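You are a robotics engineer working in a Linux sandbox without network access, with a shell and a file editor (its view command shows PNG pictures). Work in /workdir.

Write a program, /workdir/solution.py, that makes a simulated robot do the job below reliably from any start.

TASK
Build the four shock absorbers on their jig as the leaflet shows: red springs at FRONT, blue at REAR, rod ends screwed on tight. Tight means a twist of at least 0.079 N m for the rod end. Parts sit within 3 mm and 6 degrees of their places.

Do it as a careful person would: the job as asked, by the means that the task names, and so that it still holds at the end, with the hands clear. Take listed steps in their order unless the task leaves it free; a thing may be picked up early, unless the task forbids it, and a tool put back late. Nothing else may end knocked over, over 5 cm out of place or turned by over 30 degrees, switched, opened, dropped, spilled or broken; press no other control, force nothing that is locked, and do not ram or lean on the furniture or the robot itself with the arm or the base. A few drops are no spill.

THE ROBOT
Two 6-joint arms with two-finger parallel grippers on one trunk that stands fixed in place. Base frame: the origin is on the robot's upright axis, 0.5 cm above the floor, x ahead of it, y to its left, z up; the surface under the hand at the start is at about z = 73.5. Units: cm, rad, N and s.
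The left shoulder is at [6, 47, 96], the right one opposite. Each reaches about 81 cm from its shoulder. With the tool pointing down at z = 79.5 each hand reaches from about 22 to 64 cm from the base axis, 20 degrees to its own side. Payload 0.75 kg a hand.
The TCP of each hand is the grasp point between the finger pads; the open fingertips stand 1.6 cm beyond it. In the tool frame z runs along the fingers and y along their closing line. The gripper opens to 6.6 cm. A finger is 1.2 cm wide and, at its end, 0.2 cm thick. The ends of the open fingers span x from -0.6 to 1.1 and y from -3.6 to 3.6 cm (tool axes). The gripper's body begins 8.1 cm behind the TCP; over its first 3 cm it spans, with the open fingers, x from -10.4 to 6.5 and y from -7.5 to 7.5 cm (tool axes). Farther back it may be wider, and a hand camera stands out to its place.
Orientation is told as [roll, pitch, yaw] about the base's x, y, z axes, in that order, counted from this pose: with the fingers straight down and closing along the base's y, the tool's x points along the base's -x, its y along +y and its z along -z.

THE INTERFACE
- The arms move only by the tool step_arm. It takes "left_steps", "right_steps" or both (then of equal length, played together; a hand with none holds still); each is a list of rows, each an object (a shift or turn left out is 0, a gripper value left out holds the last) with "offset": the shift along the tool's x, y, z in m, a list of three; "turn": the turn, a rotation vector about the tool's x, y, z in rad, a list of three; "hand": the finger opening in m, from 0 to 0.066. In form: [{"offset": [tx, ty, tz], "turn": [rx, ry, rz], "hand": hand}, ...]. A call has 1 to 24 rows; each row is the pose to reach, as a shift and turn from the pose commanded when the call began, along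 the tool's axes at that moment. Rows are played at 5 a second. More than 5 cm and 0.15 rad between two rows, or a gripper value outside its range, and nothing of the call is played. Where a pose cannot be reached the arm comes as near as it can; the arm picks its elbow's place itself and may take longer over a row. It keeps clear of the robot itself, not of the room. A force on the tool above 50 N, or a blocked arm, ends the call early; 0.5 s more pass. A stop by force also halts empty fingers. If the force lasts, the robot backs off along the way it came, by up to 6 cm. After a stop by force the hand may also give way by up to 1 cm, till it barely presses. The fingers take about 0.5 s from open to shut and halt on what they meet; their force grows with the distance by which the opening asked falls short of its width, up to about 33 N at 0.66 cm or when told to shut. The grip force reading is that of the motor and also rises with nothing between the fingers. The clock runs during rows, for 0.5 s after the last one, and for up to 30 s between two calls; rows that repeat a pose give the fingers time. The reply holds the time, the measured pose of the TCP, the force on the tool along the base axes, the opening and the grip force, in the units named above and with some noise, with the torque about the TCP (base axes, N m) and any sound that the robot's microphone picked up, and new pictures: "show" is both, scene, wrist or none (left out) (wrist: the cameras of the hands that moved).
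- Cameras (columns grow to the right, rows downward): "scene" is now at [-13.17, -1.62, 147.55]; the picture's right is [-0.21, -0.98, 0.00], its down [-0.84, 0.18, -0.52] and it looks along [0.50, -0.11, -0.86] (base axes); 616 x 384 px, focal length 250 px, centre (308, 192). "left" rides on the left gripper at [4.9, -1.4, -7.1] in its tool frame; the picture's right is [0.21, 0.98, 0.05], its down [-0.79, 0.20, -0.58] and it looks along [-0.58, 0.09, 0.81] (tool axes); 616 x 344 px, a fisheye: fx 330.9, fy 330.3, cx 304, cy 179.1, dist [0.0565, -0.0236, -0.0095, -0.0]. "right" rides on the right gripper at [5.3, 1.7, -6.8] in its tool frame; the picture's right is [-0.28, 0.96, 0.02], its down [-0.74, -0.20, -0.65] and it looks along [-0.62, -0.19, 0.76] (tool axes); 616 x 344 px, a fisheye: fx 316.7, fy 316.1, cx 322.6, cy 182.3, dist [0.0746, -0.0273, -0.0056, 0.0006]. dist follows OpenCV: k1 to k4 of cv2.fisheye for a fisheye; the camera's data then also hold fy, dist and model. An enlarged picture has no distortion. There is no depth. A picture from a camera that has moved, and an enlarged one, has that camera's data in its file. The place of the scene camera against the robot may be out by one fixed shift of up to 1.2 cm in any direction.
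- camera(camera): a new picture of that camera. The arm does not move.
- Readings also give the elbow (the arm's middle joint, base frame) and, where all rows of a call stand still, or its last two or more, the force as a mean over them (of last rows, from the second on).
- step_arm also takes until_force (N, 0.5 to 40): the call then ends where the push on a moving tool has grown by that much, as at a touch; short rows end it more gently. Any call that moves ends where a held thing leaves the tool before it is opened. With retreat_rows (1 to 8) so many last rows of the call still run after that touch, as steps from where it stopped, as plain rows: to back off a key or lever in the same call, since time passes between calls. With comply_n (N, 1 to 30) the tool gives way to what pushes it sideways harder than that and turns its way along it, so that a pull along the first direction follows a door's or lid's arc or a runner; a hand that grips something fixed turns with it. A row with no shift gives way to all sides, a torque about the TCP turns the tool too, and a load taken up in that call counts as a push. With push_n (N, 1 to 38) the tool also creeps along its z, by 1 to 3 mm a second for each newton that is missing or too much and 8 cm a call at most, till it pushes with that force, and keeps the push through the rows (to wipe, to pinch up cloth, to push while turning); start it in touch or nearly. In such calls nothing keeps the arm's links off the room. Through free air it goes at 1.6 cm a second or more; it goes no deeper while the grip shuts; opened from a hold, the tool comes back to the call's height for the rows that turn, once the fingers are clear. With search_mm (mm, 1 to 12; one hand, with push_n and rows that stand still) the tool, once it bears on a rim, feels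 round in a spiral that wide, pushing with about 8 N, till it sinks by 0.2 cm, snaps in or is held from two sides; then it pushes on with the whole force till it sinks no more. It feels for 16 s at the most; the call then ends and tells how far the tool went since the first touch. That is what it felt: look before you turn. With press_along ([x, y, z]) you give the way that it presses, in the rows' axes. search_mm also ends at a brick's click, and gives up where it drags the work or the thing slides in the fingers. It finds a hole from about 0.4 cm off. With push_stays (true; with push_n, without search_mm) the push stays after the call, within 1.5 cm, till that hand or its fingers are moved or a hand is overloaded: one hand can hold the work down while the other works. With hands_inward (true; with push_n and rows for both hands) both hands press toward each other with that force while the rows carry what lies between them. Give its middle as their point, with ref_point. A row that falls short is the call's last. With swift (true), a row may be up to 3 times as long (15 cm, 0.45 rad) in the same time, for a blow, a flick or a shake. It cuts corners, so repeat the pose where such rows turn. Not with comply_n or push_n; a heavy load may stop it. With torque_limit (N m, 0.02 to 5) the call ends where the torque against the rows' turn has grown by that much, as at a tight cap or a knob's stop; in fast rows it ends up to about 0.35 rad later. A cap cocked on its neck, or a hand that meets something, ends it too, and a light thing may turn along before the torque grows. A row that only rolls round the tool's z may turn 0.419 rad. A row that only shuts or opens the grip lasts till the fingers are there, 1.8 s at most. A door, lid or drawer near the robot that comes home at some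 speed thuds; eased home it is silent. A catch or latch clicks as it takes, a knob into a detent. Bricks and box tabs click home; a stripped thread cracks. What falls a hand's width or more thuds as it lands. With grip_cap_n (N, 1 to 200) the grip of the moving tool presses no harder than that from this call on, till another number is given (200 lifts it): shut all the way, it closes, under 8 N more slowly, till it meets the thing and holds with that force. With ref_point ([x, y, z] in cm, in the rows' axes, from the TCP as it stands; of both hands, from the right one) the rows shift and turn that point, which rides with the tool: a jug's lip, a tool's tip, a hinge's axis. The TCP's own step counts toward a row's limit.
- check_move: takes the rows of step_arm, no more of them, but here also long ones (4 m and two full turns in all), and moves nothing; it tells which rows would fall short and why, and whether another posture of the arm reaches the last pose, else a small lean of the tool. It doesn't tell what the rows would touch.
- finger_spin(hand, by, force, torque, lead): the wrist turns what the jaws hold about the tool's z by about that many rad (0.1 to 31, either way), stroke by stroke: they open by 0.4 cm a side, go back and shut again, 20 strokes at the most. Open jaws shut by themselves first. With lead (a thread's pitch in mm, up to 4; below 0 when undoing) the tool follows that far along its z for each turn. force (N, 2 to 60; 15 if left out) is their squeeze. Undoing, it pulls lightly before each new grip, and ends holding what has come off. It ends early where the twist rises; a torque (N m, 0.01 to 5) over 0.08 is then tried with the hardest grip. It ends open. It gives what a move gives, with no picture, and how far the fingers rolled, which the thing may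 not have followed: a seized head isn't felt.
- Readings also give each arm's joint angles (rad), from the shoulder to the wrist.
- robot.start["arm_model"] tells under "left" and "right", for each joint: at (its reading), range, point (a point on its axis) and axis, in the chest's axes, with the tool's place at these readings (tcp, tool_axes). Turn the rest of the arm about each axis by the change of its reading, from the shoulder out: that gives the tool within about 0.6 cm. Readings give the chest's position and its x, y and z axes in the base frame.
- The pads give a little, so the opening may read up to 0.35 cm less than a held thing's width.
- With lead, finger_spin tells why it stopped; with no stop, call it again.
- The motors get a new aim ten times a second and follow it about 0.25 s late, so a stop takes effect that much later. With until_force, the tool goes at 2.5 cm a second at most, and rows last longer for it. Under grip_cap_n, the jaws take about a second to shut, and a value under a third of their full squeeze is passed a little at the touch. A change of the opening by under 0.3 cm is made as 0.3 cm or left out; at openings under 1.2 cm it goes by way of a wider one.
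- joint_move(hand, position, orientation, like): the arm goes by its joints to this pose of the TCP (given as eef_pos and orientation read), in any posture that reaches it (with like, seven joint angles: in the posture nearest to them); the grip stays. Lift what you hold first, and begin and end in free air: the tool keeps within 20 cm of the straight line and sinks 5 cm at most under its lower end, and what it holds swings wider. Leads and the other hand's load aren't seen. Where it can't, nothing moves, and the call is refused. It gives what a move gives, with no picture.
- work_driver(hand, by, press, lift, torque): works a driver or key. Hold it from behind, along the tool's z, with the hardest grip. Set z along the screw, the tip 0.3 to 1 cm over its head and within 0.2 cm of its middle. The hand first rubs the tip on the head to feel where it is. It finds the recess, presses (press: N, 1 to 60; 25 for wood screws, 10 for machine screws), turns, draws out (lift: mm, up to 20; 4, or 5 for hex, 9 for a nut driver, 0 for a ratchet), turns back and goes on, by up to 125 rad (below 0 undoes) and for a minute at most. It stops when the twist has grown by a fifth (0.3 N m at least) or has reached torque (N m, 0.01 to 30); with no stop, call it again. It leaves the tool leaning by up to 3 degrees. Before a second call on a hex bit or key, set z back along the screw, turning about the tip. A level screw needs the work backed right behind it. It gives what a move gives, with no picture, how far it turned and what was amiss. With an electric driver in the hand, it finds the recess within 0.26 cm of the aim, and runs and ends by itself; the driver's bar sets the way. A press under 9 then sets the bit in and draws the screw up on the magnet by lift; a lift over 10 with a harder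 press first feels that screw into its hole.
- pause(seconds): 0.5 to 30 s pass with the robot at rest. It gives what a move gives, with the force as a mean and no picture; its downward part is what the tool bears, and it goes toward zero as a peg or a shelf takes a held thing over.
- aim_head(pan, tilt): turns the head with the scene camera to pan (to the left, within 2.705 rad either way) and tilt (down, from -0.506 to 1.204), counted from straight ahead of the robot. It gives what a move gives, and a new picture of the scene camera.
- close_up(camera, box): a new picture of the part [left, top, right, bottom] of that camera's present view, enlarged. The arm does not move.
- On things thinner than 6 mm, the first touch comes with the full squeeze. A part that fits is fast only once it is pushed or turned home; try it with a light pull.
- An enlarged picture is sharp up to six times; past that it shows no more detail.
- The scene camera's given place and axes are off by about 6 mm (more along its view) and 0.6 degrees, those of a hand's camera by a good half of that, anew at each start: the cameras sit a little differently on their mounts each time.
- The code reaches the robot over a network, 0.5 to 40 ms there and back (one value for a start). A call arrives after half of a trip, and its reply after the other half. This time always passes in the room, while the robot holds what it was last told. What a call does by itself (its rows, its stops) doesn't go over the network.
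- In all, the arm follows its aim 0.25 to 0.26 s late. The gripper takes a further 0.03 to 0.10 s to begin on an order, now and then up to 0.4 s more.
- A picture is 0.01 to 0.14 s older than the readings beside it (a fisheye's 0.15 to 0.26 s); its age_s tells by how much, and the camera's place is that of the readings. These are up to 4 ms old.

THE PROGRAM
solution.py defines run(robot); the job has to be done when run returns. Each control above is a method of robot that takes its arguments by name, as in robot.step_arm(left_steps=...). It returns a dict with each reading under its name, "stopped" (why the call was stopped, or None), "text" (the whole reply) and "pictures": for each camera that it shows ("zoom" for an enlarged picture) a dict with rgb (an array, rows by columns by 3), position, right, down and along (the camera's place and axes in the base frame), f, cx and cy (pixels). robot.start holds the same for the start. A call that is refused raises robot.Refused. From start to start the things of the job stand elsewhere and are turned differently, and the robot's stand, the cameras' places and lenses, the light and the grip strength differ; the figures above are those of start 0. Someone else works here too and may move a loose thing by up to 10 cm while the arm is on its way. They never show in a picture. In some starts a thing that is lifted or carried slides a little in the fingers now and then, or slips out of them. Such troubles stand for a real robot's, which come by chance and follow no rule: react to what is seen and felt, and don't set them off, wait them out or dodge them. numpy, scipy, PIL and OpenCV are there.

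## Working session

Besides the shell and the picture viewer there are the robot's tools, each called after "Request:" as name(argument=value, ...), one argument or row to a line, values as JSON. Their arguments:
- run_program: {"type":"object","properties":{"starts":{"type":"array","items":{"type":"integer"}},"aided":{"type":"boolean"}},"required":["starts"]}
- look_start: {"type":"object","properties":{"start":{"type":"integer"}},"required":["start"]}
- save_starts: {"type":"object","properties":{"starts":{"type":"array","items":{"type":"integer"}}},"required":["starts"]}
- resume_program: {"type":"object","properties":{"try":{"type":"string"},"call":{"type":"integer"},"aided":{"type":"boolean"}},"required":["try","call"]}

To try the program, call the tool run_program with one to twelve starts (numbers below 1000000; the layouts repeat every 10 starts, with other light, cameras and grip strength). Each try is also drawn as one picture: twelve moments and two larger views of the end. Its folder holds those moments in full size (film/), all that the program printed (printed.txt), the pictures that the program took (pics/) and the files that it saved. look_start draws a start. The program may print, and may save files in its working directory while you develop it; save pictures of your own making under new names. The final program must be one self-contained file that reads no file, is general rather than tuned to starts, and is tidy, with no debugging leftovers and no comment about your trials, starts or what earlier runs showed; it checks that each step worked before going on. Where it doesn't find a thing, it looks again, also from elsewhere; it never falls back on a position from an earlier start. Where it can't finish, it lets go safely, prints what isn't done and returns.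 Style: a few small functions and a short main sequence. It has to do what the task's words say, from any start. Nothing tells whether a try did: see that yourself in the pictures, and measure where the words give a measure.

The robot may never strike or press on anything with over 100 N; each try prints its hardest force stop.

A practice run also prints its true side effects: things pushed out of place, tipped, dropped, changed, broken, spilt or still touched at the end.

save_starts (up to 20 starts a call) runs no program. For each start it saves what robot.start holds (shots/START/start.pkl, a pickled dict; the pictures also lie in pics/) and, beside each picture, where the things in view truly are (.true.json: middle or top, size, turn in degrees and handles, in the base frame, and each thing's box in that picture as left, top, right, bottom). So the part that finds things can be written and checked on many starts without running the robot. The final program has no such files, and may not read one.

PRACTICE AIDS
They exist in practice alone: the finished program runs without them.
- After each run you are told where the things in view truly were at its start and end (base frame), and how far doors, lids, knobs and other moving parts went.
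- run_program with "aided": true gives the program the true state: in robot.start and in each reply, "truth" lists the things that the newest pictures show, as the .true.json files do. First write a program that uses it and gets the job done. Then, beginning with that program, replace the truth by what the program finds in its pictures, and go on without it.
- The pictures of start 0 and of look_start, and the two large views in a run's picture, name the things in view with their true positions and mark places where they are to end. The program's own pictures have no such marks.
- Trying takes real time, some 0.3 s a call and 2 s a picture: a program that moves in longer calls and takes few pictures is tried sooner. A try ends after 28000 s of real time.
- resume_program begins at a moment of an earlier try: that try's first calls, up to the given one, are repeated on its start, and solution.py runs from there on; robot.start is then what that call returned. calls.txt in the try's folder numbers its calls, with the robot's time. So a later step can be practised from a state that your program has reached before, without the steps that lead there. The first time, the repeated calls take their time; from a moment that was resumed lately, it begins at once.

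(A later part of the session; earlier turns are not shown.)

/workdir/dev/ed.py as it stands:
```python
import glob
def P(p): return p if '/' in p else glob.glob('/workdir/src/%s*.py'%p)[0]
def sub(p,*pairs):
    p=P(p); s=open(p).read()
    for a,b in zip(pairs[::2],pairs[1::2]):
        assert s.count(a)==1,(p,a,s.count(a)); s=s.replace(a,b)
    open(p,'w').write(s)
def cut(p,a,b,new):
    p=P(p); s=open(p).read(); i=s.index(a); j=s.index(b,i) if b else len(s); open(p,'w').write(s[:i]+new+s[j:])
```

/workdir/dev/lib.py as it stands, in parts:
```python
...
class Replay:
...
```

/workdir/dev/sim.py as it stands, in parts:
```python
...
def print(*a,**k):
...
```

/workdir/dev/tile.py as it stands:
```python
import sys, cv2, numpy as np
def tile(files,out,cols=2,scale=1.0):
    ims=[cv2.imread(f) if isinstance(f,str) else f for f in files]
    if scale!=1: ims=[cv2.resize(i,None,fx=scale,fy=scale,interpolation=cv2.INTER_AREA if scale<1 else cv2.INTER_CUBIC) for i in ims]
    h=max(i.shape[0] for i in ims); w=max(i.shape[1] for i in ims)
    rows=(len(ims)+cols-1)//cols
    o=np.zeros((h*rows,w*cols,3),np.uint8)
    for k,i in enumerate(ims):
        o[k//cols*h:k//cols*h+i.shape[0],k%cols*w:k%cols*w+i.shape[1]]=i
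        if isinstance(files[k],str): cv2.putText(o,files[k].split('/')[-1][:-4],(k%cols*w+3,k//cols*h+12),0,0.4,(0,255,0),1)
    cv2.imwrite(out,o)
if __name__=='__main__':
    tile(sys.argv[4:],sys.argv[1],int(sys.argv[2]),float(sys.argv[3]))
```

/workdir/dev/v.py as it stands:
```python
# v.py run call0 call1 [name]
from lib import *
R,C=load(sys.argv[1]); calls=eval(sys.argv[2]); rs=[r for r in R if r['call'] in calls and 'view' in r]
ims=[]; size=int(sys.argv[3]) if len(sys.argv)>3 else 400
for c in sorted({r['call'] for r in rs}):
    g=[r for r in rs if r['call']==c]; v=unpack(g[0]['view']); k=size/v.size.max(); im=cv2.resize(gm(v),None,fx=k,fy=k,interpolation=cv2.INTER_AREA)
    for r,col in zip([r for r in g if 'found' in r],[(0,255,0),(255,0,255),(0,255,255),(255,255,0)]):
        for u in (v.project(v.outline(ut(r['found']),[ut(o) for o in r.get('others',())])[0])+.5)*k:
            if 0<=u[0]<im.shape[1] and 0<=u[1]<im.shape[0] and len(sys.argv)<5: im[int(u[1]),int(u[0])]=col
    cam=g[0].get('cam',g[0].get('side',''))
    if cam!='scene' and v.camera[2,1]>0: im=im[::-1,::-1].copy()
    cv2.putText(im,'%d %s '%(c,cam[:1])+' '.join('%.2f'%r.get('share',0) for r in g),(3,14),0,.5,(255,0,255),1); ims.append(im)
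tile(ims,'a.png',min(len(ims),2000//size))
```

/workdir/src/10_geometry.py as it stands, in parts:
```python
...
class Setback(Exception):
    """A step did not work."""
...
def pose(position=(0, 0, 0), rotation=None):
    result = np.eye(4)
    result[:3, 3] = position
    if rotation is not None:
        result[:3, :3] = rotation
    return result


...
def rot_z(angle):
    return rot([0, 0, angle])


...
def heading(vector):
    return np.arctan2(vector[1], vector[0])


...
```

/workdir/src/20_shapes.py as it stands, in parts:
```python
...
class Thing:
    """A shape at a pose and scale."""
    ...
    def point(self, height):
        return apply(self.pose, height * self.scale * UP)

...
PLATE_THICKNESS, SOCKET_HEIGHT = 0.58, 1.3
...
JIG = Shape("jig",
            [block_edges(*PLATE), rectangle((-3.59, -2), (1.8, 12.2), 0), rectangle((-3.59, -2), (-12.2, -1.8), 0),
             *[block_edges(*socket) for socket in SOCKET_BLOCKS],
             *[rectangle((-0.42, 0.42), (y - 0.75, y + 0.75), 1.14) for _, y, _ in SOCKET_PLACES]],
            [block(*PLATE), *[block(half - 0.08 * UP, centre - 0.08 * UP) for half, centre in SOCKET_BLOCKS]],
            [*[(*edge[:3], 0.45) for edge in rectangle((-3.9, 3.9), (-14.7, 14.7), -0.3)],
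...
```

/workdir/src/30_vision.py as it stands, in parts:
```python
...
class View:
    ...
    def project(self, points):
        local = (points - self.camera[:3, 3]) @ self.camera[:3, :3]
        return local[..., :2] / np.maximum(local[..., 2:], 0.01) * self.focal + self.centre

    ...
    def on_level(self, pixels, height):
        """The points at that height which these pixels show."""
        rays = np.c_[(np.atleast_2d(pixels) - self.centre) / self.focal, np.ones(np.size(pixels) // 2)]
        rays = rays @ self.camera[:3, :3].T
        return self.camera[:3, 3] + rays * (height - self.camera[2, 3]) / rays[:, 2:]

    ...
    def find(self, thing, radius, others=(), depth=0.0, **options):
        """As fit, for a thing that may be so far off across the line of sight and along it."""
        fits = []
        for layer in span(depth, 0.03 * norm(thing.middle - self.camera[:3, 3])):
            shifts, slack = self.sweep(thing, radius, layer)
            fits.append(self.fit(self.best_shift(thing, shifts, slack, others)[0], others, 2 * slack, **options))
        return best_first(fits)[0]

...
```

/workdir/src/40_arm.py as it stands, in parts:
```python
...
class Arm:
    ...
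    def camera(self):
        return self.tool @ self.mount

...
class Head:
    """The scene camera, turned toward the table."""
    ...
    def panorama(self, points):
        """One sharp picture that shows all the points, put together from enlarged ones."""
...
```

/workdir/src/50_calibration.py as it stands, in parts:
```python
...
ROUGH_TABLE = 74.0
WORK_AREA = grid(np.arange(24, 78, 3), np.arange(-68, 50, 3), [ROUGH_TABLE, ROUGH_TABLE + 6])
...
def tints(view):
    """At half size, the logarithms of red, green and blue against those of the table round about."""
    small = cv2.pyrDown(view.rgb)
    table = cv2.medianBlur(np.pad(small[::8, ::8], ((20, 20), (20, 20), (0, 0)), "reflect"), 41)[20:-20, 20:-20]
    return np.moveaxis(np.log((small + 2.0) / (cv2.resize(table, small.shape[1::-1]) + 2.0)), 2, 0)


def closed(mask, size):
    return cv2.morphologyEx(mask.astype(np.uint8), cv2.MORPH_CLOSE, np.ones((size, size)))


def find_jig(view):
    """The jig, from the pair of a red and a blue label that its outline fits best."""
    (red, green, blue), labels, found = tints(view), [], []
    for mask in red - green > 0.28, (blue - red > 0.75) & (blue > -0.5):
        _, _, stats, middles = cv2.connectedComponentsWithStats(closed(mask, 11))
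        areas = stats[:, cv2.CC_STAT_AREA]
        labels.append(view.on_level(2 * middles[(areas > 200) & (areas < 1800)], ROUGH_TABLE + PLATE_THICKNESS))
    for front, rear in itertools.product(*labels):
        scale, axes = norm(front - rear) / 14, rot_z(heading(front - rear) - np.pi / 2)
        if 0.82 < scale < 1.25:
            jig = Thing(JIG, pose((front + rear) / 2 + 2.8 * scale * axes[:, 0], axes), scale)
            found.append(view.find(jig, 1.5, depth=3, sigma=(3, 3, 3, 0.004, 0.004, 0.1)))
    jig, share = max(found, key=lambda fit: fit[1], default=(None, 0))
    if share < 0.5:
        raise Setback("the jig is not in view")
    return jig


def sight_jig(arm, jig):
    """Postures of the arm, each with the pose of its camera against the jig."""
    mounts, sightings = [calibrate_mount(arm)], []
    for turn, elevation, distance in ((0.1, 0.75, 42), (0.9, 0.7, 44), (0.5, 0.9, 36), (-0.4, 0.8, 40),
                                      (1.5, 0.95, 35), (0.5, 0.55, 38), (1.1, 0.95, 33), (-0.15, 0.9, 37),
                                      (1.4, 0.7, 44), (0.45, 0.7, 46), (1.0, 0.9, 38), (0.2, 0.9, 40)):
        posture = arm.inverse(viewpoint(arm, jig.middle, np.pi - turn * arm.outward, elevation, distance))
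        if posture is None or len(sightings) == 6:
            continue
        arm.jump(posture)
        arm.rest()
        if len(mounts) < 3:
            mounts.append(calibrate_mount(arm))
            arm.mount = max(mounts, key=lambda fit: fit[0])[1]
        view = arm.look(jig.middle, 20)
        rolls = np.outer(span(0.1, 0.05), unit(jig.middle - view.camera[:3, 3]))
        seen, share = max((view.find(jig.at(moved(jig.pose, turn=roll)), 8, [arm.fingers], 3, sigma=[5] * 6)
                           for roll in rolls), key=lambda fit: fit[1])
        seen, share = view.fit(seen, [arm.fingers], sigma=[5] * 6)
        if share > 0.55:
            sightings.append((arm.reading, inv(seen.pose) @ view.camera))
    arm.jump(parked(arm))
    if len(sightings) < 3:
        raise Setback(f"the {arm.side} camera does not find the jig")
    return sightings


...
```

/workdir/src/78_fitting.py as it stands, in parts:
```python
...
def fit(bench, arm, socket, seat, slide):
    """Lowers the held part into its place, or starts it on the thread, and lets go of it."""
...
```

Request:
run_program(
  starts=[100,101,102,103,104,105,106,107,108,109,112,117],
  aided=true,
)

```text
start 100: the program ran to its end; ended at 98 s after 81 calls; force stops 0; side effects: none; picture: runs/050_start100/film.png
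truly, at the start (base frame, cm): damper middle [47.3, 25.5, 79.4], turned 67.0 degrees; preload collar middle [50.8, -29.9, 73.9], turned -118.0 degrees; red coil spring middle [66.0, 10.4, 76.3], turned -104.0 degrees; yellow spring cup middle [36.0, 5.9, 74.1], turned 35.0 degrees; damper middle [53.2, 23.4, 79.4], turned 37.0 degrees; preload collar middle [47.2, -23.9, 73.9], turned -77.0 degrees; red coil spring middle [65.3, 3.4, 76.3], turned -83.0 degrees; yellow spring cup middle [63.4, -8.1, 74.1], turned 149.0 degrees; damper middle [45.1, 19.6, 79.4], turned -139.0 degrees; preload collar middle [65.8, -20.1, 73.9], turned 155.0 degrees; blue coil spring middle [67.6, 25.9, 76.3], turned -9.0 degrees; yellow spring cup middle [27.6, -3.5, 74.1], turned 3.0 degrees; damper middle [51.0, 17.5, 79.4], turned -157.0 degrees; preload collar middle [39.6, -43.6, 73.9], turned -175.0 degrees; blue coil spring middle [60.1, -3.8, 76.3], turned -87.0 degrees; yellow spring cup middle [55.1, -9.8, 74.1], turned -50.0 degrees
truly, at the end (base frame, cm): damper middle [47.3, 25.5, 79.4], turned 67.0 degrees; yellow spring cup middle [36.0, 5.9, 74.1], turned 35.0 degrees; damper middle [53.2, 23.4, 79.4], turned 37.0 degrees; damper middle [45.1, 19.6, 79.4], turned -139.0 degrees; blue coil spring middle [67.6, 25.9, 76.3], turned -9.0 degrees; damper middle [51.0, 17.5, 79.4], turned -157.0 degrees; preload collar middle [39.6, -43.6, 73.9], turned -175.0 degrees; blue coil spring middle [60.1, -3.8, 76.3], turned -87.0 degrees; yellow spring cup middle [55.1, -9.8, 74.1], turned -50.0 degrees; rod end middle [36.1, -3.4, 74.0], turned 122.0 degrees; lower gear case middle [34.2, -61.7, 75.7], turned -42.0 degrees; upper gear case middle [44.5, -57.8, 74.7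], turned -70.0 degrees; drive cup middle [52.2, -62.0, 74.5], turned -80.0 degrees
! 20 1 167 [0.17 0.34 0.32 0.39 0.19 0.35] EXTRA rod end [35. -4. 74.] 1.28 EXTRA rod end [ 32. -35.  75.] 1.26 EXTRA rod end [ 34. -30.  76.] 1.25 EXTRA rod end [ 32. -27.  76.] 1.17 @ 80 
real time 205 cpu 44 sim 98 @ 81

start 101: the program ran to its end; ended at 97 s after 73 calls; force stops 0; side effects: none; picture: runs/050_start101/film.png
truly, at the start (base frame, cm): damper middle [36.8, 17.1, 80.7], turned -158.0 degrees; preload collar middle [64.7, 6.8, 75.3], turned 127.0 degrees; red coil spring middle [56.0, 15.3, 77.7], turned -48.0 degrees; yellow spring cup middle [63.9, -39.0, 75.4], turned 142.0 degrees; damper middle [43.0, 17.9, 80.7], turned -122.0 degrees; preload collar middle [66.4, -24.6, 75.3], turned 149.0 degrees; red coil spring middle [62.2, 1.8, 77.7], turned -42.0 degrees; yellow spring cup middle [56.8, -37.3, 75.4], turned -12.0 degrees; damper middle [37.6, 10.9, 80.7], turned -22.0 degrees; preload collar middle [52.6, -41.0, 75.3], turned -19.0 degrees; blue coil spring middle [50.9, 28.7, 77.7], turned -145.0 degrees; yellow spring cup middle [72.1, -21.2, 75.4], turned -157.0 degrees; damper middle [43.8, 11.7, 80.7], turned 143.0 degrees; preload collar middle [65.0, -7.9, 75.3], turned -88.0 degrees; blue coil spring middle [52.3, 24.6, 77.7], turned -109.0 degrees; yellow spring cup middle [42.5, -10.2, 75.4], turned -178.0 degrees
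truly, at the end (base frame, cm): damper middle [36.8, 17.1, 80.7], turned -158.0 degrees; red coil spring middle [56.0, 15.3, 77.7], turned -48.0 degrees; yellow spring cup middle [63.9, -39.0, 75.4], turned 142.0 degrees; damper middle [43.0, 17.9, 80.7], turned -122.0 degrees; preload collar middle [66.4, -24.6, 75.3], turned 149.0 degrees; red coil spring middle [62.2, 1.8, 77.7], turned -42.0 degrees; yellow spring cup middle [56.8, -37.3, 75.4], turned -12.0 degrees; damper middle [37.6, 10.9, 80.7], turned -22.0 degrees; preload collar middle [52.6, -41.0, 75.3], turned -19.0 degrees; blue coil spring middle [50.9, 28.7, 77.7], turned -145.0 degrees; damper middle [43.8, 11.7, 80.7], turned 143.0 degrees; preload collar middle [65.0, -7.9, 75.3], turned -88.0 degrees; blue coil spring middle [52.3, 24.6, 77.7], turned -109.0 degrees; yellow spring cup middle [42.5, -10.2, 75.4], turned -178.0 degrees; lower gear case middle [47.0, -61.6, 77.1], turned -139.0 degrees; grey cell frame middle [54.7, 71.8, 75.6], turned -88.0 degrees
! 20 1 152 [0.11 0.32 0.22 0.28 0.22 0.36] EXTRA rod end [ 39. -24.  77.] 1.25 EXTRA rod end [ 43. -27.  77.] 1.20 EXTRA rod end [ 46. -31.  77.] 1.18 @ 72 
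real time 214 cpu 43 sim 97 @ 73

start 102: the program ran to its end; ended at 102 s after 84 calls; force stops 0; side effects: none; picture: runs/050_start102/film.png
truly, at the start (base frame, cm): damper middle [34.8, 21.8, 80.0], turned -41.0 degrees; preload collar middle [55.4, -16.7, 74.7], turned -168.0 degrees; red coil spring middle [46.7, 13.2, 77.1], turned -40.0 degrees; yellow spring cup middle [38.0, -18.3, 74.9], turned 67.0 degrees; damper middle [40.5, 19.9, 80.0], turned 45.0 degrees; preload collar middle [30.2, -30.5, 74.7], turned -161.0 degrees; red coil spring middle [56.4, -4.1, 77.1], turned 115.0 degrees; yellow spring cup middle [56.6, -21.5, 74.9], turned -149.0 degrees; damper middle [32.9, 16.1, 80.0], turned -117.0 degrees; preload collar middle [52.1, -43.7, 74.7], turned -114.0 degrees; blue coil spring middle [60.9, 24.9, 77.1], turned 83.0 degrees; yellow spring cup middle [67.2, -27.8, 74.9], turned 107.0 degrees; damper middle [38.6, 14.2, 80.0], turned 31.0 degrees; preload collar middle [58.4, -49.1, 74.7], turned 88.0 degrees; blue coil spring middle [53.1, 16.7, 77.1], turned -101.0 degrees; yellow spring cup middle [67.0, -35.5, 74.9], turned 114.0 degrees
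truly, at the end (base frame, cm): damper middle [34.8, 21.8, 80.0], turned -41.0 degrees; preload collar middle [55.4, -16.7, 74.7], turned -168.0 degrees; red coil spring middle [46.7, 13.2, 77.1], turned -40.0 degrees; yellow spring cup middle [38.0, -18.3, 74.9], turned 67.0 degrees; damper middle [40.5, 19.9, 80.0], turned 45.0 degrees; red coil spring middle [56.4, -4.1, 77.1], turned 115.0 degrees; yellow spring cup middle [56.6, -21.5, 74.9], turned -149.0 degrees; damper middle [32.9, 16.1, 80.0], turned -117.0 degrees; preload collar middle [52.1, -43.7, 74.7], turned -114.0 degrees; blue coil spring middle [60.9, 24.9, 77.1], turned 83.0 degrees; yellow spring cup middle [67.2, -27.8, 74.9], turned 107.0 degrees; damper middle [38.6, 14.2, 80.0], turned 31.0 degrees; preload collar middle [58.4, -49.1, 74.7], turned 88.0 degrees; blue coil spring middle [53.1, 16.7, 77.1], turned -101.0 degrees; yellow spring cup middle [67.0, -35.5, 74.9], turned 114.0 degrees; rod end middle [39.5, -40.2, 75.7], turned 126.0 degrees
! 20 1 124 [0.11 0.32 0.27 0.26 0.19 0.1 ] EXTRA rod end [ 41. -46.  76.] 1.25 EXTRA rod end [ 43. -31.  75.] 1.23 EXTRA rod end [ 39. -41.  76.] 1.20 EXTRA rod end [ 39. -30.  75.] 0.92 @ 83 
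real time 237 cpu 50 sim 102 @ 84

start 103: the program ran to its end; ended at 98 s after 74 calls; force stops 0; side effects: none; picture: runs/050_start103/film.png
truly, at the start (base frame, cm): damper middle [35.1, 21.8, 79.7], turned 126.0 degrees; preload collar middle [36.0, -1.6, 74.5], turned -165.0 degrees; red coil spring middle [63.6, 25.4, 76.8], turned -84.0 degrees; yellow spring cup middle [42.9, -22.1, 74.6], turned 166.0 degrees; damper middle [41.1, 22.1, 79.7], turned -24.0 degrees; preload collar middle [59.7, -14.4, 74.5], turned -46.0 degrees; red coil spring middle [53.3, 10.3, 76.8], turned -111.0 degrees; yellow spring cup middle [43.5, -46.3, 74.6], turned -37.0 degrees; damper middle [35.5, 15.8, 79.7], turned 122.0 degrees; preload collar middle [31.1, -10.7, 74.5], turned -107.0 degrees; blue coil spring middle [61.9, 5.0, 76.8], turned 48.0 degrees; yellow spring cup middle [63.7, -23.1, 74.6], turned 131.0 degrees; damper middle [41.5, 16.1, 79.7], turned 158.0 degrees; preload collar middle [65.4, -11.2, 74.5], turned 126.0 degrees; blue coil spring middle [53.3, 19.6, 76.8], turned -92.0 degrees; yellow spring cup middle [40.4, -9.1, 74.6], turned -82.0 degrees
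truly, at the end (base frame, cm): damper middle [35.1, 21.8, 79.7], turned 126.0 degrees; yellow spring cup middle [42.9, -22.1, 74.6], turned 166.0 degrees; damper middle [41.1, 22.1, 79.7], turned -24.0 degrees; preload collar middle [59.7, -14.4, 74.5], turned -46.0 degrees; red coil spring middle [53.3, 10.3, 76.8], turned -111.0 degrees; yellow spring cup middle [43.5, -46.3, 74.6], turned -37.0 degrees; damper middle [35.5, 15.8, 79.7], turned 122.0 degrees; blue coil spring middle [61.9, 5.0, 76.8], turned 48.0 degrees; damper middle [41.5, 16.1, 79.7], turned 158.0 degrees; preload collar middle [65.4, -11.2, 74.5], turned 126.0 degrees; blue coil spring middle [53.3, 19.6, 76.8], turned -92.0 degrees; rod end middle [32.5, -29.3, 76.1], turned 73.0 degrees; lower gear case middle [40.3, -64.7, 76.3], turned -46.0 degrees; upper gear case middle [53.1, -64.8, 75.4], turned -109.0 degrees; grey cell frame middle [52.7, 75.9, 74.8], turned -91.0 degrees
! 20 1 198 [0.05 0.28 0.28 0.21 0.24 0.38] EXTRA rod end [ 32. -29.  76.] 1.28 EXTRA rod end [ 29. -24.  76.] 1.25 EXTRA rod end [ 53. -22.  75.] 1.25 EXTRA rod end [ 32. -22.  75.] 1.20 @ 73 
real time 215 cpu 43 sim 98 @ 74

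start 104: the program ran to its end; ended at 98 s after 77 calls; force stops 0; side effects: none; picture: runs/050_start104/film.png
truly, at the start (base frame, cm): damper middle [46.4, 26.2, 81.0], turned -148.0 degrees; preload collar middle [42.4, -47.5, 75.0], turned -163.0 degrees; red coil spring middle [60.0, -0.5, 77.7], turned 88.0 degrees; yellow spring cup middle [41.5, -10.1, 75.2], turned -71.0 degrees; damper middle [53.0, 24.4, 81.0], turned 30.0 degrees; preload collar middle [67.4, -32.4, 75.0], turned 88.0 degrees; red coil spring middle [67.6, 9.9, 77.7], turned -71.0 degrees; yellow spring cup middle [58.8, -9.1, 75.2], turned 66.0 degrees; damper middle [44.6, 19.6, 81.0], turned -49.0 degrees; preload collar middle [64.0, -23.0, 75.0], turned -86.0 degrees; blue coil spring middle [53.6, 33.4, 77.7], turned 132.0 degrees; yellow spring cup middle [52.9, -45.7, 75.2], turned 170.0 degrees; damper middle [51.3, 17.8, 81.0], turned -15.0 degrees; preload collar middle [31.0, -29.6, 75.0], turned 132.0 degrees; blue coil spring middle [59.6, 5.1, 77.7], turned -71.0 degrees; yellow spring cup middle [57.0, -34.8, 75.2], turned -15.0 degrees
truly, at the end (base frame, cm): damper middle [46.4, 26.2, 81.0], turned -148.0 degrees; preload collar middle [42.4, -47.5, 75.0], turned -163.0 degrees; yellow spring cup middle [41.5, -10.1, 75.2], turned -71.0 degrees; damper middle [53.0, 24.4, 81.0], turned 30.0 degrees; preload collar middle [67.4, -32.4, 75.0], turned 88.0 degrees; yellow spring cup middle [58.8, -9.1, 75.2], turned 66.0 degrees; damper middle [44.6, 19.6, 81.0], turned -49.0 degrees; preload collar middle [64.0, -23.0, 75.0], turned -86.0 degrees; blue coil spring middle [53.6, 33.4, 77.7], turned 132.0 degrees; yellow spring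 cup middle [52.9, -45.7, 75.2], turned 170.0 degrees; damper middle [51.3, 17.8, 81.0], turned -15.0 degrees; yellow spring cup middle [57.0, -34.8, 75.2], turned -15.0 degrees; rod end middle [46.4, -34.9, 76.1], turned 84.0 degrees; lower gear case middle [40.3, -65.0, 76.8], turned -66.0 degrees; grey cell frame middle [55.4, 72.5, 75.2], turned -92.0 degrees; upper gear case middle [58.1, -66.1, 75.7], turned -61.0 degrees
! 20 1 185 [0.2  0.32 0.26 0.31 0.23 0.21] EXTRA rod end [ 43. -32.  77.] 1.16 EXTRA rod end [ 37. -25.  77.] 1.14 EXTRA rod end [ 41. -29.  77.] 1.06 EXTRA rod end [ 46. -35.  77.] 1.03 @ 76 
real time 211 cpu 43 sim 98 @ 77

start 105: the program ran to its end; ended at 96 s after 72 calls; force stops 0; side effects: none; picture: runs/050_start105/film.png
truly, at the start (base frame, cm): damper middle [37.8, 18.1, 79.3], turned -91.0 degrees; preload collar middle [61.2, -32.0, 73.8], turned -27.0 degrees; red coil spring middle [52.8, 29.6, 76.3], turned -86.0 degrees; yellow spring cup middle [28.6, -37.2, 74.0], turned -180.0 degrees; damper middle [43.8, 20.0, 79.3], turned 12.0 degrees; preload collar middle [59.2, -22.4, 73.8], turned 172.0 degrees; red coil spring middle [60.0, 19.4, 76.3], turned -73.0 degrees; yellow spring cup middle [56.8, -45.5, 74.0], turned 34.0 degrees; damper middle [39.7, 12.0, 79.3], turned -165.0 degrees; preload collar middle [61.7, -13.2, 73.8], turned -34.0 degrees; blue coil spring middle [63.1, -4.6, 76.3], turned -110.0 degrees; yellow spring cup middle [33.2, -23.5, 74.0], turned 32.0 degrees; damper middle [45.8, 14.0, 79.3], turned -60.0 degrees; preload collar middle [25.7, -31.5, 73.8], turned 140.0 degrees; blue coil spring middle [51.5, 18.4, 76.3], turned -102.0 degrees; yellow spring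 cup middle [60.3, -36.7, 74.0], turned -134.0 degrees
truly, at the end (base frame, cm): damper middle [37.8, 18.1, 79.3], turned -91.0 degrees; preload collar middle [61.2, -32.0, 73.8], turned -27.0 degrees; red coil spring middle [52.8, 29.6, 76.3], turned -86.0 degrees; damper middle [43.8, 20.0, 79.3], turned 12.0 degrees; preload collar middle [59.2, -22.4, 73.8], turned 172.0 degrees; red coil spring middle [60.0, 19.4, 76.3], turned -73.0 degrees; yellow spring cup middle [56.8, -45.5, 74.0], turned 34.0 degrees; damper middle [39.7, 12.0, 79.3], turned -165.0 degrees; preload collar middle [61.7, -13.2, 73.8], turned -34.0 degrees; blue coil spring middle [63.1, -4.6, 76.3], turned -110.0 degrees; yellow spring cup middle [33.2, -23.5, 74.0], turned 32.0 degrees; damper middle [45.8, 14.0, 79.3], turned -60.0 degrees; blue coil spring middle [51.5, 18.4, 76.3], turned -102.0 degrees; yellow spring cup middle [60.3, -36.7, 74.0], turned -134.0 degrees; rod end middle [51.2, -28.9, 75.6], turned -57.0 degrees; rod end middle [49.1, -32.2, 74.9], turned 129.0 degrees
! 20 1 220 [0.15 0.3  0.21 0.17 0.2  0.27] EXTRA rod end [ 50. -31.  75.] 1.20 EXTRA rod end [ 52. -28.  76.] 1.18 EXTRA rod end [ 44. -36.  76.] 1.12 EXTRA rod end [ 46. -39.  76.] 1.09 @ 71 
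real time 200 cpu 42 sim 96 @ 72

start 106: the program ran to its end; ended at 19 s after 51 calls; force stops 0; side effects: none; picture: runs/050_start106/film.png
truly, at the start (base frame, cm): damper middle [44.5, 31.6, 79.3], turned -21.0 degrees; preload collar middle [61.3, -16.2, 74.1], turned 76.0 degrees; red coil spring middle [59.8, 36.0, 76.4], turned 154.0 degrees; yellow spring cup middle [41.9, -3.5, 74.2], turned -125.0 degrees; damper middle [48.6, 36.0, 79.3], turned -147.0 degrees; preload collar middle [54.5, -30.3, 74.1], turned -11.0 degrees; red coil spring middle [65.4, 21.2, 76.4], turned -118.0 degrees; damper middle [48.9, 27.5, 79.3], turned -95.0 degrees; preload collar middle [61.4, -36.6, 74.1], turned 14.0 degrees; blue coil spring middle [66.4, 7.6, 76.4], turned -59.0 degrees; yellow spring cup middle [62.2, -7.4, 74.2], turned 71.0 degrees; damper middle [53.0, 31.8, 79.3], turned 63.0 degrees; preload collar middle [48.3, -40.5, 74.1], turned -66.0 degrees; blue coil spring middle [60.0, 17.2, 76.4], turned -104.0 degrees; yellow spring cup middle [32.7, -18.7, 74.2], turned 130.0 degrees; rod end middle [42.0, -9.3, 74.2], turned -49.0 degrees
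truly, at the end (base frame, cm): damper middle [44.5, 31.6, 79.3], turned -21.0 degrees; preload collar middle [61.3, -16.2, 74.1], turned 76.0 degrees; red coil spring middle [59.8, 36.0, 76.4], turned 154.0 degrees; yellow spring cup middle [41.9, -3.5, 74.2], turned -125.0 degrees; damper middle [48.6, 36.0, 79.3], turned -147.0 degrees; preload collar middle [54.5, -30.3, 74.1], turned -11.0 degrees; damper middle [48.9, 27.5, 79.3], turned -95.0 degrees; preload collar middle [61.4, -36.6, 74.1], turned 14.0 degrees; yellow spring cup middle [62.2, -7.4, 74.2], turned 71.0 degrees; damper middle [53.0, 31.8, 79.3], turned 63.0 degrees; preload collar middle [48.3, -40.5, 74.1], turned -66.0 degrees; rod end middle [42.0, -9.3, 74.2], turned -49.0 degrees; rod end middle [49.4, -13.6, 75.7], turned 88.0 degrees; rod end middle [53.3, -21.1, 75.1], turned 5.0 degrees; rod end middle [56.0, -23.8, 75.7], turned 115.0 degrees; lower gear case middle [49.0, -51.0, 75.9], turned -54.0 degrees
Setback: the jig is not in view @ 14 
Setback: the jig is not in view @ 33 
Setback: the jig is not in view @ 50 
real time 48 cpu 7 sim 19 @ 51

start 107: the program ran to its end; ended at 85 s after 68 calls; force stops 0; side effects: none; picture: runs/050_start107/film.png
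truly, at the start (base frame, cm): damper middle [40.0, 5.2, 79.7], turned -71.0 degrees; preload collar middle [37.0, -11.8, 73.8], turned 58.0 degrees; red coil spring middle [58.3, -0.3, 76.4], turned 148.0 degrees; yellow spring cup middle [61.7, -40.2, 73.9], turned -128.0 degrees; damper middle [46.5, 7.4, 79.7], turned -27.0 degrees; preload collar middle [43.1, -31.7, 73.8], turned 159.0 degrees; red coil spring middle [46.8, 14.7, 76.4], turned 34.0 degrees; yellow spring cup middle [49.9, -64.7, 73.9], turned -145.0 degrees; damper middle [42.2, -1.3, 79.7], turned 2.0 degrees; preload collar middle [62.0, -33.0, 73.8], turned -102.0 degrees; blue coil spring middle [68.3, -21.7, 76.4], turned -41.0 degrees; yellow spring cup middle [31.2, -60.0, 73.9], turned 104.0 degrees; damper middle [48.7, 1.0, 79.7], turned 127.0 degrees; preload collar middle [63.3, -48.8, 73.8], turned 46.0 degrees; blue coil spring middle [63.0, -2.8, 76.4], turned 64.0 degrees; yellow spring cup middle [64.0, -24.3, 73.9], turned -87.0 degrees
truly, at the end (base frame, cm): damper middle [40.0, 5.2, 79.7], turned -71.0 degrees; preload collar middle [37.0, -11.8, 73.8], turned 58.0 degrees; red coil spring middle [58.3, -0.3, 76.4], turned 148.0 degrees; yellow spring cup middle [61.7, -40.2, 73.9], turned -128.0 degrees; damper middle [46.5, 7.4, 79.7], turned -27.0 degrees; preload collar middle [43.1, -31.7, 73.8], turned 159.0 degrees; red coil spring middle [46.8, 14.7, 76.4], turned 34.0 degrees; yellow spring cup middle [49.9, -64.7, 73.9], turned -145.0 degrees; damper middle [42.2, -1.3, 79.7], turned 2.0 degrees; preload collar middle [62.0, -33.0, 73.8], turned -102.0 degrees; yellow spring cup middle [31.2, -60.0, 73.9], turned 104.0 degrees; damper middle [48.7,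 1.0, 79.7], turned 127.0 degrees; preload collar middle [63.3, -48.8, 73.8], turned 46.0 degrees; blue coil spring middle [63.0, -2.8, 76.4], turned 64.0 degrees; rod end middle [48.3, -39.9, 74.9], turned -137.0 degrees; rod end middle [47.5, -43.3, 74.9], turned 81.0 degrees
! 20 1 60 [0.12 0.28 0.27 0.3  0.19 0.36] EXTRA rod end [ 52. -56.  74.] 1.30 EXTRA rod end [ 46. -52.  75.] 1.23 EXTRA rod end [ 48. -43.  75.] 1.21 EXTRA rod end [ 50. -40.  74.] 1.18 @ 67 
real time 198 cpu 37 sim 85 @ 68

start 108: the program ran to its end; ended at 97 s after 78 calls; force stops 0; side effects: none; picture: runs/050_start108/film.png
truly, at the start (base frame, cm): damper middle [43.0, 20.4, 80.3], turned 40.0 degrees; preload collar middle [62.5, -7.0, 75.0], turned 161.0 degrees; red coil spring middle [69.0, 23.3, 77.3], turned -162.0 degrees; yellow spring cup middle [61.0, -39.8, 75.1], turned 77.0 degrees; damper middle [48.7, 22.5, 80.3], turned -147.0 degrees; preload collar middle [30.8, -16.2, 75.0], turned 91.0 degrees; red coil spring middle [62.1, 24.8, 77.3], turned -94.0 degrees; yellow spring cup middle [57.2, -10.5, 75.1], turned 0.0 degrees; damper middle [45.2, 14.7, 80.3], turned 143.0 degrees; preload collar middle [66.7, -23.5, 75.0], turned 61.0 degrees; blue coil spring middle [60.0, -1.7, 77.3], turned 5.0 degrees; yellow spring cup middle [36.7, -6.7, 75.1], turned 50.0 degrees; damper middle [50.8, 16.9, 80.3], turned -22.0 degrees; preload collar middle [66.7, -37.5, 75.0], turned -46.0 degrees; blue coil spring middle [66.5, 2.3, 77.3], turned -117.0 degrees; yellow spring cup middle [31.5, -5.7, 75.1], turned -26.0 degrees
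truly, at the end (base frame, cm): damper middle [43.0, 20.4, 80.3], turned 40.0 degrees; red coil spring middle [69.0, 23.3, 77.3], turned -162.0 degrees; yellow spring cup middle [61.0, -39.8, 75.1], turned 77.0 degrees; damper middle [48.7, 22.5, 80.3], turned -147.0 degrees; preload collar middle [30.8, -16.2, 75.0], turned 91.0 degrees; red coil spring middle [62.1, 24.8, 77.3], turned -94.0 degrees; damper middle [45.2, 14.7, 80.3], turned 143.0 degrees; yellow spring cup middle [36.7, -6.7, 75.1], turned 50.0 degrees; damper middle [50.8, 16.9, 80.3], turned -22.0 degrees; preload collar middle [66.7, -37.5, 75.0], turned -46.0 degrees; blue coil spring middle [66.5, 2.3, 77.3], turned -117.0 degrees; yellow spring cup middle [31.5, -5.7, 75.1], turned -26.0 degrees; rod end middle [48.6, -30.3, 76.7], turned 53.0 degrees; rod end middle [50.1, -34.1, 76.0], turned -162.0 degrees; rod end middle [47.7, -40.2, 76.0], turned 149.0 degrees; rod end middle [46.8, -43.6, 76.7], turned 177.0 degrees
! 20 1 181 [0.11 0.29 0.3  0.31 0.31 0.38] EXTRA rod end [ 47. -40.  76.] 1.26 EXTRA rod end [ 48. -30.  77.] 1.25 EXTRA rod end [ 50. -34.  76.] 1.25 EXTRA rod end [ 47. -44.  77.] 1.20 @ 77 
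real time 202 cpu 42 sim 97 @ 78

start 109: the program ran to its end; ended at 97 s after 79 calls; force stops 0; side effects: none; picture: runs/050_start109/film.png
truly, at the start (base frame, cm): damper middle [42.5, 29.2, 79.2], turned -36.0 degrees; preload collar middle [34.5, -35.6, 73.6], turned -155.0 degrees; red coil spring middle [71.9, 17.6, 76.1], turned 79.0 degrees; yellow spring cup middle [39.5, 1.7, 73.8], turned 130.0 degrees; damper middle [48.3, 26.7, 79.2], turned -113.0 degrees; preload collar middle [37.5, -4.7, 73.6], turned -65.0 degrees; red coil spring middle [56.3, 18.0, 76.1], turned -113.0 degrees; yellow spring cup middle [56.8, -42.1, 73.8], turned 103.0 degrees; damper middle [39.9, 23.3, 79.2], turned -6.0 degrees; preload collar middle [60.1, -33.8, 73.6], turned 158.0 degrees; blue coil spring middle [56.8, 6.8, 76.1], turned -19.0 degrees; yellow spring cup middle [57.1, -14.7, 73.8], turned -171.0 degrees; damper middle [45.8, 20.8, 79.2], turned -5.0 degrees; preload collar middle [37.6, -14.1, 73.6], turned -85.0 degrees; blue coil spring middle [62.7, 43.0, 76.1], turned -112.0 degrees; yellow spring cup middle [62.0, -21.5, 73.8], turned 153.0 degrees
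truly, at the end (base frame, cm): damper middle [42.5, 29.2, 79.2], turned -36.0 degrees; preload collar middle [34.5, -35.6, 73.6], turned -155.0 degrees; yellow spring cup middle [39.5, 1.7, 73.8], turned 130.0 degrees; damper middle [48.3, 26.7, 79.2], turned -113.0 degrees; preload collar middle [37.5, -4.7, 73.6], turned -65.0 degrees; red coil spring middle [56.3, 18.0, 76.1], turned -113.0 degrees; yellow spring cup middle [56.8, -42.1, 73.8], turned 103.0 degrees; damper middle [39.9, 23.3, 79.2], turned -6.0 degrees; preload collar middle [60.1, -33.8, 73.6], turned 158.0 degrees; blue coil spring middle [56.8, 6.8, 76.1], turned -19.0 degrees; yellow spring cup middle [57.1, -14.7, 73.8], turned -171.0 degrees; damper middle [45.8, 20.8, 79.2], turned -5.0 degrees; preload collar middle [37.6, -14.1, 73.6], turned -85.0 degrees; blue coil spring middle [62.7, 43.0, 76.1], turned -112.0 degrees; yellow spring cup middle [62.0, -21.5, 73.8], turned 153.0 degrees; rod end middle [44.1, -17.3, 73.7], turned 137.0 degrees
! 20 1 187 [0.19 0.32 0.3  0.38 0.26 0.42] EXTRA rod end [ 46. -39.  75.] 1.28 EXTRA rod end [ 43. -33.  75.] 1.28 EXTRA rod end [ 43. -18.  74.] 1.25 EXTRA rod end [ 42. -36.  75.] 1.24 @ 78 
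real time 214 cpu 45 sim 97 @ 79

start 112: the program ran to its end; ended at 99 s after 72 calls; force stops 0; side effects: none; picture: runs/050_start112/film.png
truly, at the start (base frame, cm): damper middle [34.8, 21.8, 80.0], turned -41.0 degrees; preload collar middle [55.4, -16.7, 74.7], turned -168.0 degrees; red coil spring middle [46.7, 13.2, 77.1], turned -40.0 degrees; yellow spring cup middle [38.0, -18.3, 74.9], turned 67.0 degrees; damper middle [40.5, 19.9, 80.0], turned 45.0 degrees; preload collar middle [30.2, -30.5, 74.7], turned -161.0 degrees; red coil spring middle [56.4, -4.1, 77.1], turned 115.0 degrees; yellow spring cup middle [56.6, -21.5, 74.9], turned -149.0 degrees; damper middle [32.9, 16.1, 80.0], turned -117.0 degrees; preload collar middle [52.1, -43.7, 74.7], turned -114.0 degrees; blue coil spring middle [60.9, 24.9, 77.1], turned 83.0 degrees; yellow spring cup middle [67.2, -27.8, 74.9], turned 107.0 degrees; damper middle [38.6, 14.2, 80.0], turned 31.0 degrees; preload collar middle [58.4, -49.1, 74.7], turned 88.0 degrees; blue coil spring middle [53.1, 16.7, 77.1], turned -101.0 degrees; yellow spring cup middle [67.0, -35.5, 74.9], turned 114.0 degrees
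truly, at the end (base frame, cm): damper middle [34.8, 21.8, 80.0], turned -41.0 degrees; red coil spring middle [46.7, 13.2, 77.1], turned -40.0 degrees; yellow spring cup middle [38.0, -18.3, 74.9], turned 67.0 degrees; damper middle [40.5, 19.9, 80.0], turned 45.0 degrees; preload collar middle [30.2, -30.5, 74.7], turned -161.0 degrees; damper middle [32.9, 16.1, 80.0], turned -117.0 degrees; preload collar middle [52.1, -43.7, 74.7], turned -114.0 degrees; blue coil spring middle [60.9, 24.9, 77.1], turned 83.0 degrees; damper middle [38.6, 14.2, 80.0], turned 31.0 degrees; preload collar middle [58.4, -49.1, 74.7], turned 88.0 degrees; blue coil spring middle [53.1, 16.7, 77.1], turned -101.0 degrees; yellow spring cup middle [67.0, -35.5, 74.9], turned 114.0 degrees; rod end middle [39.2, -29.2, 74.8], turned 153.0 degrees; rod end middle [43.1, -29.7, 74.8], turned 116.0 degrees; rod end middle [39.5, -40.2, 75.7], turned 126.0 degrees; rod end middle [41.4, -45.9, 76.4], turned 38.0 degrees
! 20 1 112 [0.09 0.31 0.24 0.29 0.1  0.39] EXTRA rod end [ 41. -46.  76.] 1.22 EXTRA rod end [ 39. -30.  75.] 1.21 EXTRA rod end [ 39. -41.  76.] 1.21 EXTRA rod end [ 43. -30.  75.] 1.21 @ 71 
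real time 228 cpu 45 sim 99 @ 72

start 117: the program ran to its end; ended at 85 s after 75 calls; force stops 0; side effects: none; picture: runs/050_start117/film.png
truly, at the start (base frame, cm): damper middle [40.0, 5.2, 79.7], turned -71.0 degrees; preload collar middle [37.0, -11.8, 73.8], turned 58.0 degrees; red coil spring middle [58.3, -0.3, 76.4], turned 148.0 degrees; yellow spring cup middle [61.7, -40.2, 73.9], turned -128.0 degrees; damper middle [46.5, 7.4, 79.7], turned -27.0 degrees; preload collar middle [43.1, -31.7, 73.8], turned 159.0 degrees; red coil spring middle [46.8, 14.7, 76.4], turned 34.0 degrees; yellow spring cup middle [49.9, -64.7, 73.9], turned -145.0 degrees; damper middle [42.2, -1.3, 79.7], turned 2.0 degrees; preload collar middle [62.0, -33.0, 73.8], turned -102.0 degrees; blue coil spring middle [68.3, -21.7, 76.4], turned -41.0 degrees; yellow spring cup middle [31.2, -60.0, 73.9], turned 104.0 degrees; damper middle [48.7, 1.0, 79.7], turned 127.0 degrees; preload collar middle [63.3, -48.8, 73.8], turned 46.0 degrees; blue coil spring middle [63.0, -2.8, 76.4], turned 64.0 degrees; yellow spring cup middle [64.0, -24.3, 73.9], turned -87.0 degrees
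truly, at the end (base frame, cm): damper middle [40.0, 5.2, 79.7], turned -71.0 degrees; preload collar middle [37.0, -11.8, 73.8], turned 58.0 degrees; red coil spring middle [58.3, -0.3, 76.4], turned 148.0 degrees; yellow spring cup middle [61.7, -40.2, 73.9], turned -128.0 degrees; damper middle [46.5, 7.4, 79.7], turned -27.0 degrees; preload collar middle [43.1, -31.7, 73.8], turned 159.0 degrees; red coil spring middle [46.8, 14.7, 76.4], turned 34.0 degrees; yellow spring cup middle [49.9, -64.7, 73.9], turned -145.0 degrees; damper middle [42.2, -1.3, 79.7], turned 2.0 degrees; preload collar middle [62.0, -33.0, 73.8], turned -102.0 degrees; yellow spring cup middle [31.2, -60.0, 73.9], turned 104.0 degrees; damper middle [48.7, 1.0, 79.7], turned 127.0 degrees; preload collar middle [63.3, -48.8, 73.8], turned 46.0 degrees; blue coil spring middle [63.0, -2.8, 76.4], turned 64.0 degrees; rod end middle [48.3, -39.9, 74.9], turned -137.0 degrees; rod end middle [47.5, -43.3, 74.9], turned 81.0 degrees
! 20 1 57 [0.18 0.33 0.31 0.35 0.25 0.39] EXTRA rod end [ 52. -56.  74.] 1.31 EXTRA rod end [ 46. -52.  75.] 1.26 EXTRA rod end [ 48. -43.  75.] 1.22 EXTRA rod end [ 49. -40.  75.] 1.21 @ 74 
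real time 207 cpu 37 sim 85 @ 75
```

```bash
cd /workdir/dev; cat > t3.py <<'EOF'
from lib import *
v=Head(Replay('050_start106'),0).panorama(WORK_AREA); r,g,b=tints(v)
u=v.project(np.array([53,3,75])).astype(int); sl=np.s_[u[1]-160:u[1]+160,u[0]-330:u[0]+330]
m=cv2.resize(np.dstack([closed((b-r>.75)&(b>-.5),11),0*r,closed(r-g>.28,11)]).astype(np.uint8)*255,None,fx=2,fy=2)
cv2.imwrite('a.png',np.hstack([v.rgb[sl][:,:,::-1],m[sl]]))
EOF
timeout 100 python3 t3.py
```

```text
(no output)
```

View /workdir/dev/a.png

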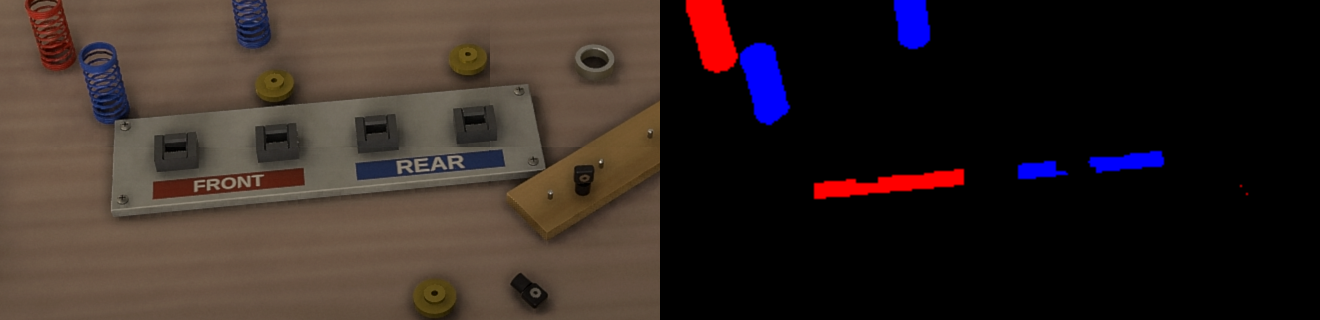

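```bash
cd /workdir/dev; python3 - <<'EOF'
from ed import *
cut('50','    (red, green, blue), labels, found','def sight_jig','''    (red, green, blue), level, labels, found = tints(view), ROUGH_TABLE + PLATE_THICKNESS, [], []
    for mask in red - green > 0.28, (blue - red > 0.75) & (blue > -0.5):
        _, _, stats, middles = cv2.connectedComponentsWithStats(closed(mask, 11))
        areas = stats[:, cv2.CC_STAT_AREA]
        labels.append(view.on_level(2 * middles[(areas > 80) & (areas < 1800)], level))
    for front, rear in itertools.product(*labels):
        if 7 < norm(front - rear) < 21:
            axes = rot_z(heading(front - rear) - np.pi / 2)
            jig = Thing(JIG, pose((front + rear) / 2 + 2.8 * axes[:, 0], axes), 1.0)
            found.append(view.find(jig, 3.5, depth=9, sigma=(3, 3, 3, 0.004, 0.004, 0.1)))
    jig, share = max(found, key=lambda fit: fit[1], default=(None, 0))
    if share < 0.5:
        raise Setback("the jig is not in view")
    place, eye = view.on_level(view.project(jig.point(0)), level)[0], view.camera[:3, 3]
    return Thing(JIG, pose(place, jig.pose[:3, :3]), norm(place - eye) / norm(jig.point(0) - eye))


''')
EOF
cat > pans.py <<'EOF'
from lib import *
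import os
def all_pans():
    seen={}
    for d in sorted(glob.glob('/workdir/runs/*'),reverse=True):
        s=int(d.split('start')[-1]); n=os.path.basename(d)
        if s in seen or n<'025': continue
        try: v=Head(Replay(n),0).panorama(WORK_AREA)
        except Exception as e: continue
        seen[s]=n; yield s,n,v
if __name__=='__main__':
  for s,n,v in all_pans():
    t0=time.time()
    try: jig=find_jig(v); print(s,'%.2f %.2f %ds'%(v.fit(jig,reach=2)[1],jig.scale,time.time()-t0),end='; ')
    except Setback: print(s,'FAIL',end='; ')
EOF
timeout 550 python3 pans.py; sed -n '/^def sight_jig/,$p' ../src/50_calibration.py | tail -42
```

```text
117 0.86 1.07 4s; 112 0.86 0.94 3s; 109 0.89 0.98 4s; 108 0.86 0.95 4s; 107 0.88 1.05 3s; 106 0.83 0.93 3s; 105 0.89 0.99 3s; 104 0.86 1.08 3s; 103 0.90 0.93 6s; 102 0.82 0.94 9s; 101 0.88 0.99 3s; 100 0.89 0.99 4s; 19 0.89 0.99 2s; 18 0.83 0.97 4s; 16 0.89 0.92 3s; 12 0.85 0.93 3s; 15 0.89 0.98 3s; 13 0.87 0.93 7s; 10 0.86 0.99 7s; 49 0.86 0.99 4s; 48 0.90 0.98 2s; 46 0.85 0.92 3s; 41 0.88 0.99 2s; 51 0.84 0.99 3s; 44 0.85 1.08 3s; 3 0.87 0.94 9s; 47 0.86 1.06 4s; 42 0.87 0.95 5s; 45 0.87 0.99 5s; 0 0.89 0.98 5s; 5 0.88 0.99 8s; 9 0.83 0.99 5s;         view = arm.look(jig.middle, 20)
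        rolls = np.outer(span(0.1, 0.05), unit(jig.middle - view.camera[:3, 3]))
        seen, share = max((view.find(jig.at(moved(jig.pose, turn=roll)), 8, [arm.fingers], 3, sigma=[5] * 6)
                           for roll in rolls), key=lambda fit: fit[1])
        seen, share = view.fit(seen, [arm.fingers], sigma=[5] * 6)
        if share > 0.55:
            sightings.append((arm.reading, inv(seen.pose) @ view.camera))
    arm.jump(parked(arm))
    if len(sightings) < 3:
        raise Setback(f"the {arm.side} camera does not find the jig")
    return sightings


def calibrate(arms, head, rough):
    """Finds the joints' offsets and the cameras' true poses, and returns the true jig."""
    sightings = [sight_jig(arm, rough) for arm in arms]
    mounts = [arm.mount for arm in arms]

    def jig_of(x):
        return Thing(JIG, pose(rough.pose[:3, 3] + x[:3], rot_z(heading(rough.pose[:, 0]) + x[3])),
                     rough.scale * (1 + x[4]))

    def misses(x):
        result = [x[5:] / np.tile(ERROR_SIZES, 2)]
        for arm, mount, seen, errors in zip(arms, mounts, sightings, x[5:].reshape(2, -1)):
            arm.offsets, arm.shift, arm.mount = errors[:6], errors[6:9], moved(mount, turn=errors[9:], about=UP)
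            for reading, camera in seen:
                camera = jig_of(x).pose @ pose(camera[:3, 3] * (1 + x[4]), camera[:3, :3])
                miss = inv(arm.forward(reading + arm.offsets)) @ camera @ inv(arm.mount)
                result += [(apply(miss, 15 * UP) - 15 * UP) / 0.07, rotvec(miss) / 0.003]
        return np.concatenate(result)

    solution = least_squares(misses, np.zeros(29), x_scale="jac", loss="soft_l1", f_scale=5, max_nfev=15).x
    solution = least_squares(misses, solution, x_scale="jac", loss="cauchy", f_scale=2, max_nfev=15).x
    if np.median(np.abs(misses(solution))) > 2:
        raise Setback("the hand cameras disagree about the jig")
    jig, camera = jig_of(solution), inv(rough.pose) @ head.whole.camera
    head.whole.camera[:] = jig.pose @ pose(camera[:3, 3] * jig.scale / rough.scale, camera[:3, :3])
    print("jig", jig.pose[:3, 3], round(jig.scale, 3), [len(s) for s in sightings], np.abs(misses(solution)).mean().round(2))  # dev
    return jig
```

```bash
cd /workdir/dev; grep -E "^examine|^Setback|^take .* rod|^fetch rod|^forward" ../runs/036_start42/log.txt | cut -c1-110 | sed 's/Setback: the rod end is not where it was expected/ NOT THERE/' | tr '\n' ';' | sed 's/  */ /g' | cut -c1-2600; python3 v.py 036_start42 '[79,117,1036,1062,1302,1350,1571,1755]' 330
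```

```text
examine [ 39.39 -30.69 75.01] [-0.59 -0.05 0.86] [ 98. 50. 142.] 0.9 75;forward rod end [ 38.8 -30.74 75.87] [9.06 3.42 1.13]; NOT THERE;examine [ 39.36 -30.68 75.01] [-0.39 0.25 0.59] [ 98. 118. 152.] 1.16 97;forward rod end [ 38.97 -30.43 75.6 ] [ inf 4.34 3.21];take right rod end [300. 135.] 0.4 [ 39. -30.47 75.66] off [ 0.04 -0.04 0.06] miss [-0.11 0.02 0.02] 0.8; NOT THERE;Setback: the cup does not show in its seat;examine [ 41.17 -46.43 76.45] [ 0.06 0.05 -0.18] [0. 0. 0.] 1.33 852;examine [ 43.47 -31.17 75.01] [ 0.22 0.08 -0.23] [98. 98. 2.] 1.24 855;examine [ 39.24 -40.85 75.93] [-0.11 0.06 0.03] [98. 99. 2.] 1.17 858;examine [33.99 -0.24 75.01] [ 0.16 -0.34 -0.17] [ 98. 88. 138.] 0.86 861;fetch rod end 0.06;take right rod end [ 0. 26.] 1.85 [ 41.26 -46.4 76.3 ] off [ 0.03 -0.02 0.02] miss [-0.04 0.07 -0.05] 0.54;fetch rod end 3.91; NOT THERE;fetch rod end 4.91; NOT THERE;fetch rod end 5.07;take right rod end [ 90. 117.] 0.4 [ 43.61 -31.19 74.89] off [-0.09 -0.11 0.11] miss [-0.03 -0.02 -0.02] 1.1;take left rod end [195. -34.] 1.85 [33.63 -0.38 90.48] off [ 0.02 0.24 -0.01] miss [-0.03 -0.01 0.12] 0.68 q;examine [33.98 3.96 75.53] [ 0.13 0.21 -0.22] [ 0. 0. 10.] 1.36 1128;fetch rod end 0.08;take right rod end [180. 26.] 1.85 [34.03 4. 75.4 ] off [-0.08 -0.17 0.09] miss [ 0.05 -0. 0.03] 0.54 ;fetch rod end 5.43; NOT THERE;fetch rod end 5.44; NOT THERE;fetch rod end 5.66; NOT THERE;fetch rod end 5.83;take right rod end [83. 54.] 0.4 [ 39.32 -40.86 75.75] off [ 0.2 -0.07 -0.21] miss [-0.01 -0.01 0.1 ] 1.33 ;take left rod end [270. 52.] 1.85 [33.84 -1.98 88.16] off [-0.02 0.04 -0.16] miss [-0.01 0.02 0.03] 1.19 q;fetch rod end 5.91; NOT THERE;fetch rod end 5.97; NOT THERE;fetch rod end 6.34; NOT THERE;fetch rod end 6.35; NOT THERE;fetch rod end 6.48; NOT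 THERE;fetch rod end 6.57; NOT THERE;fetch rod end 6.91; NOT THERE;fetch rod end 6.97; NOT THERE;
```

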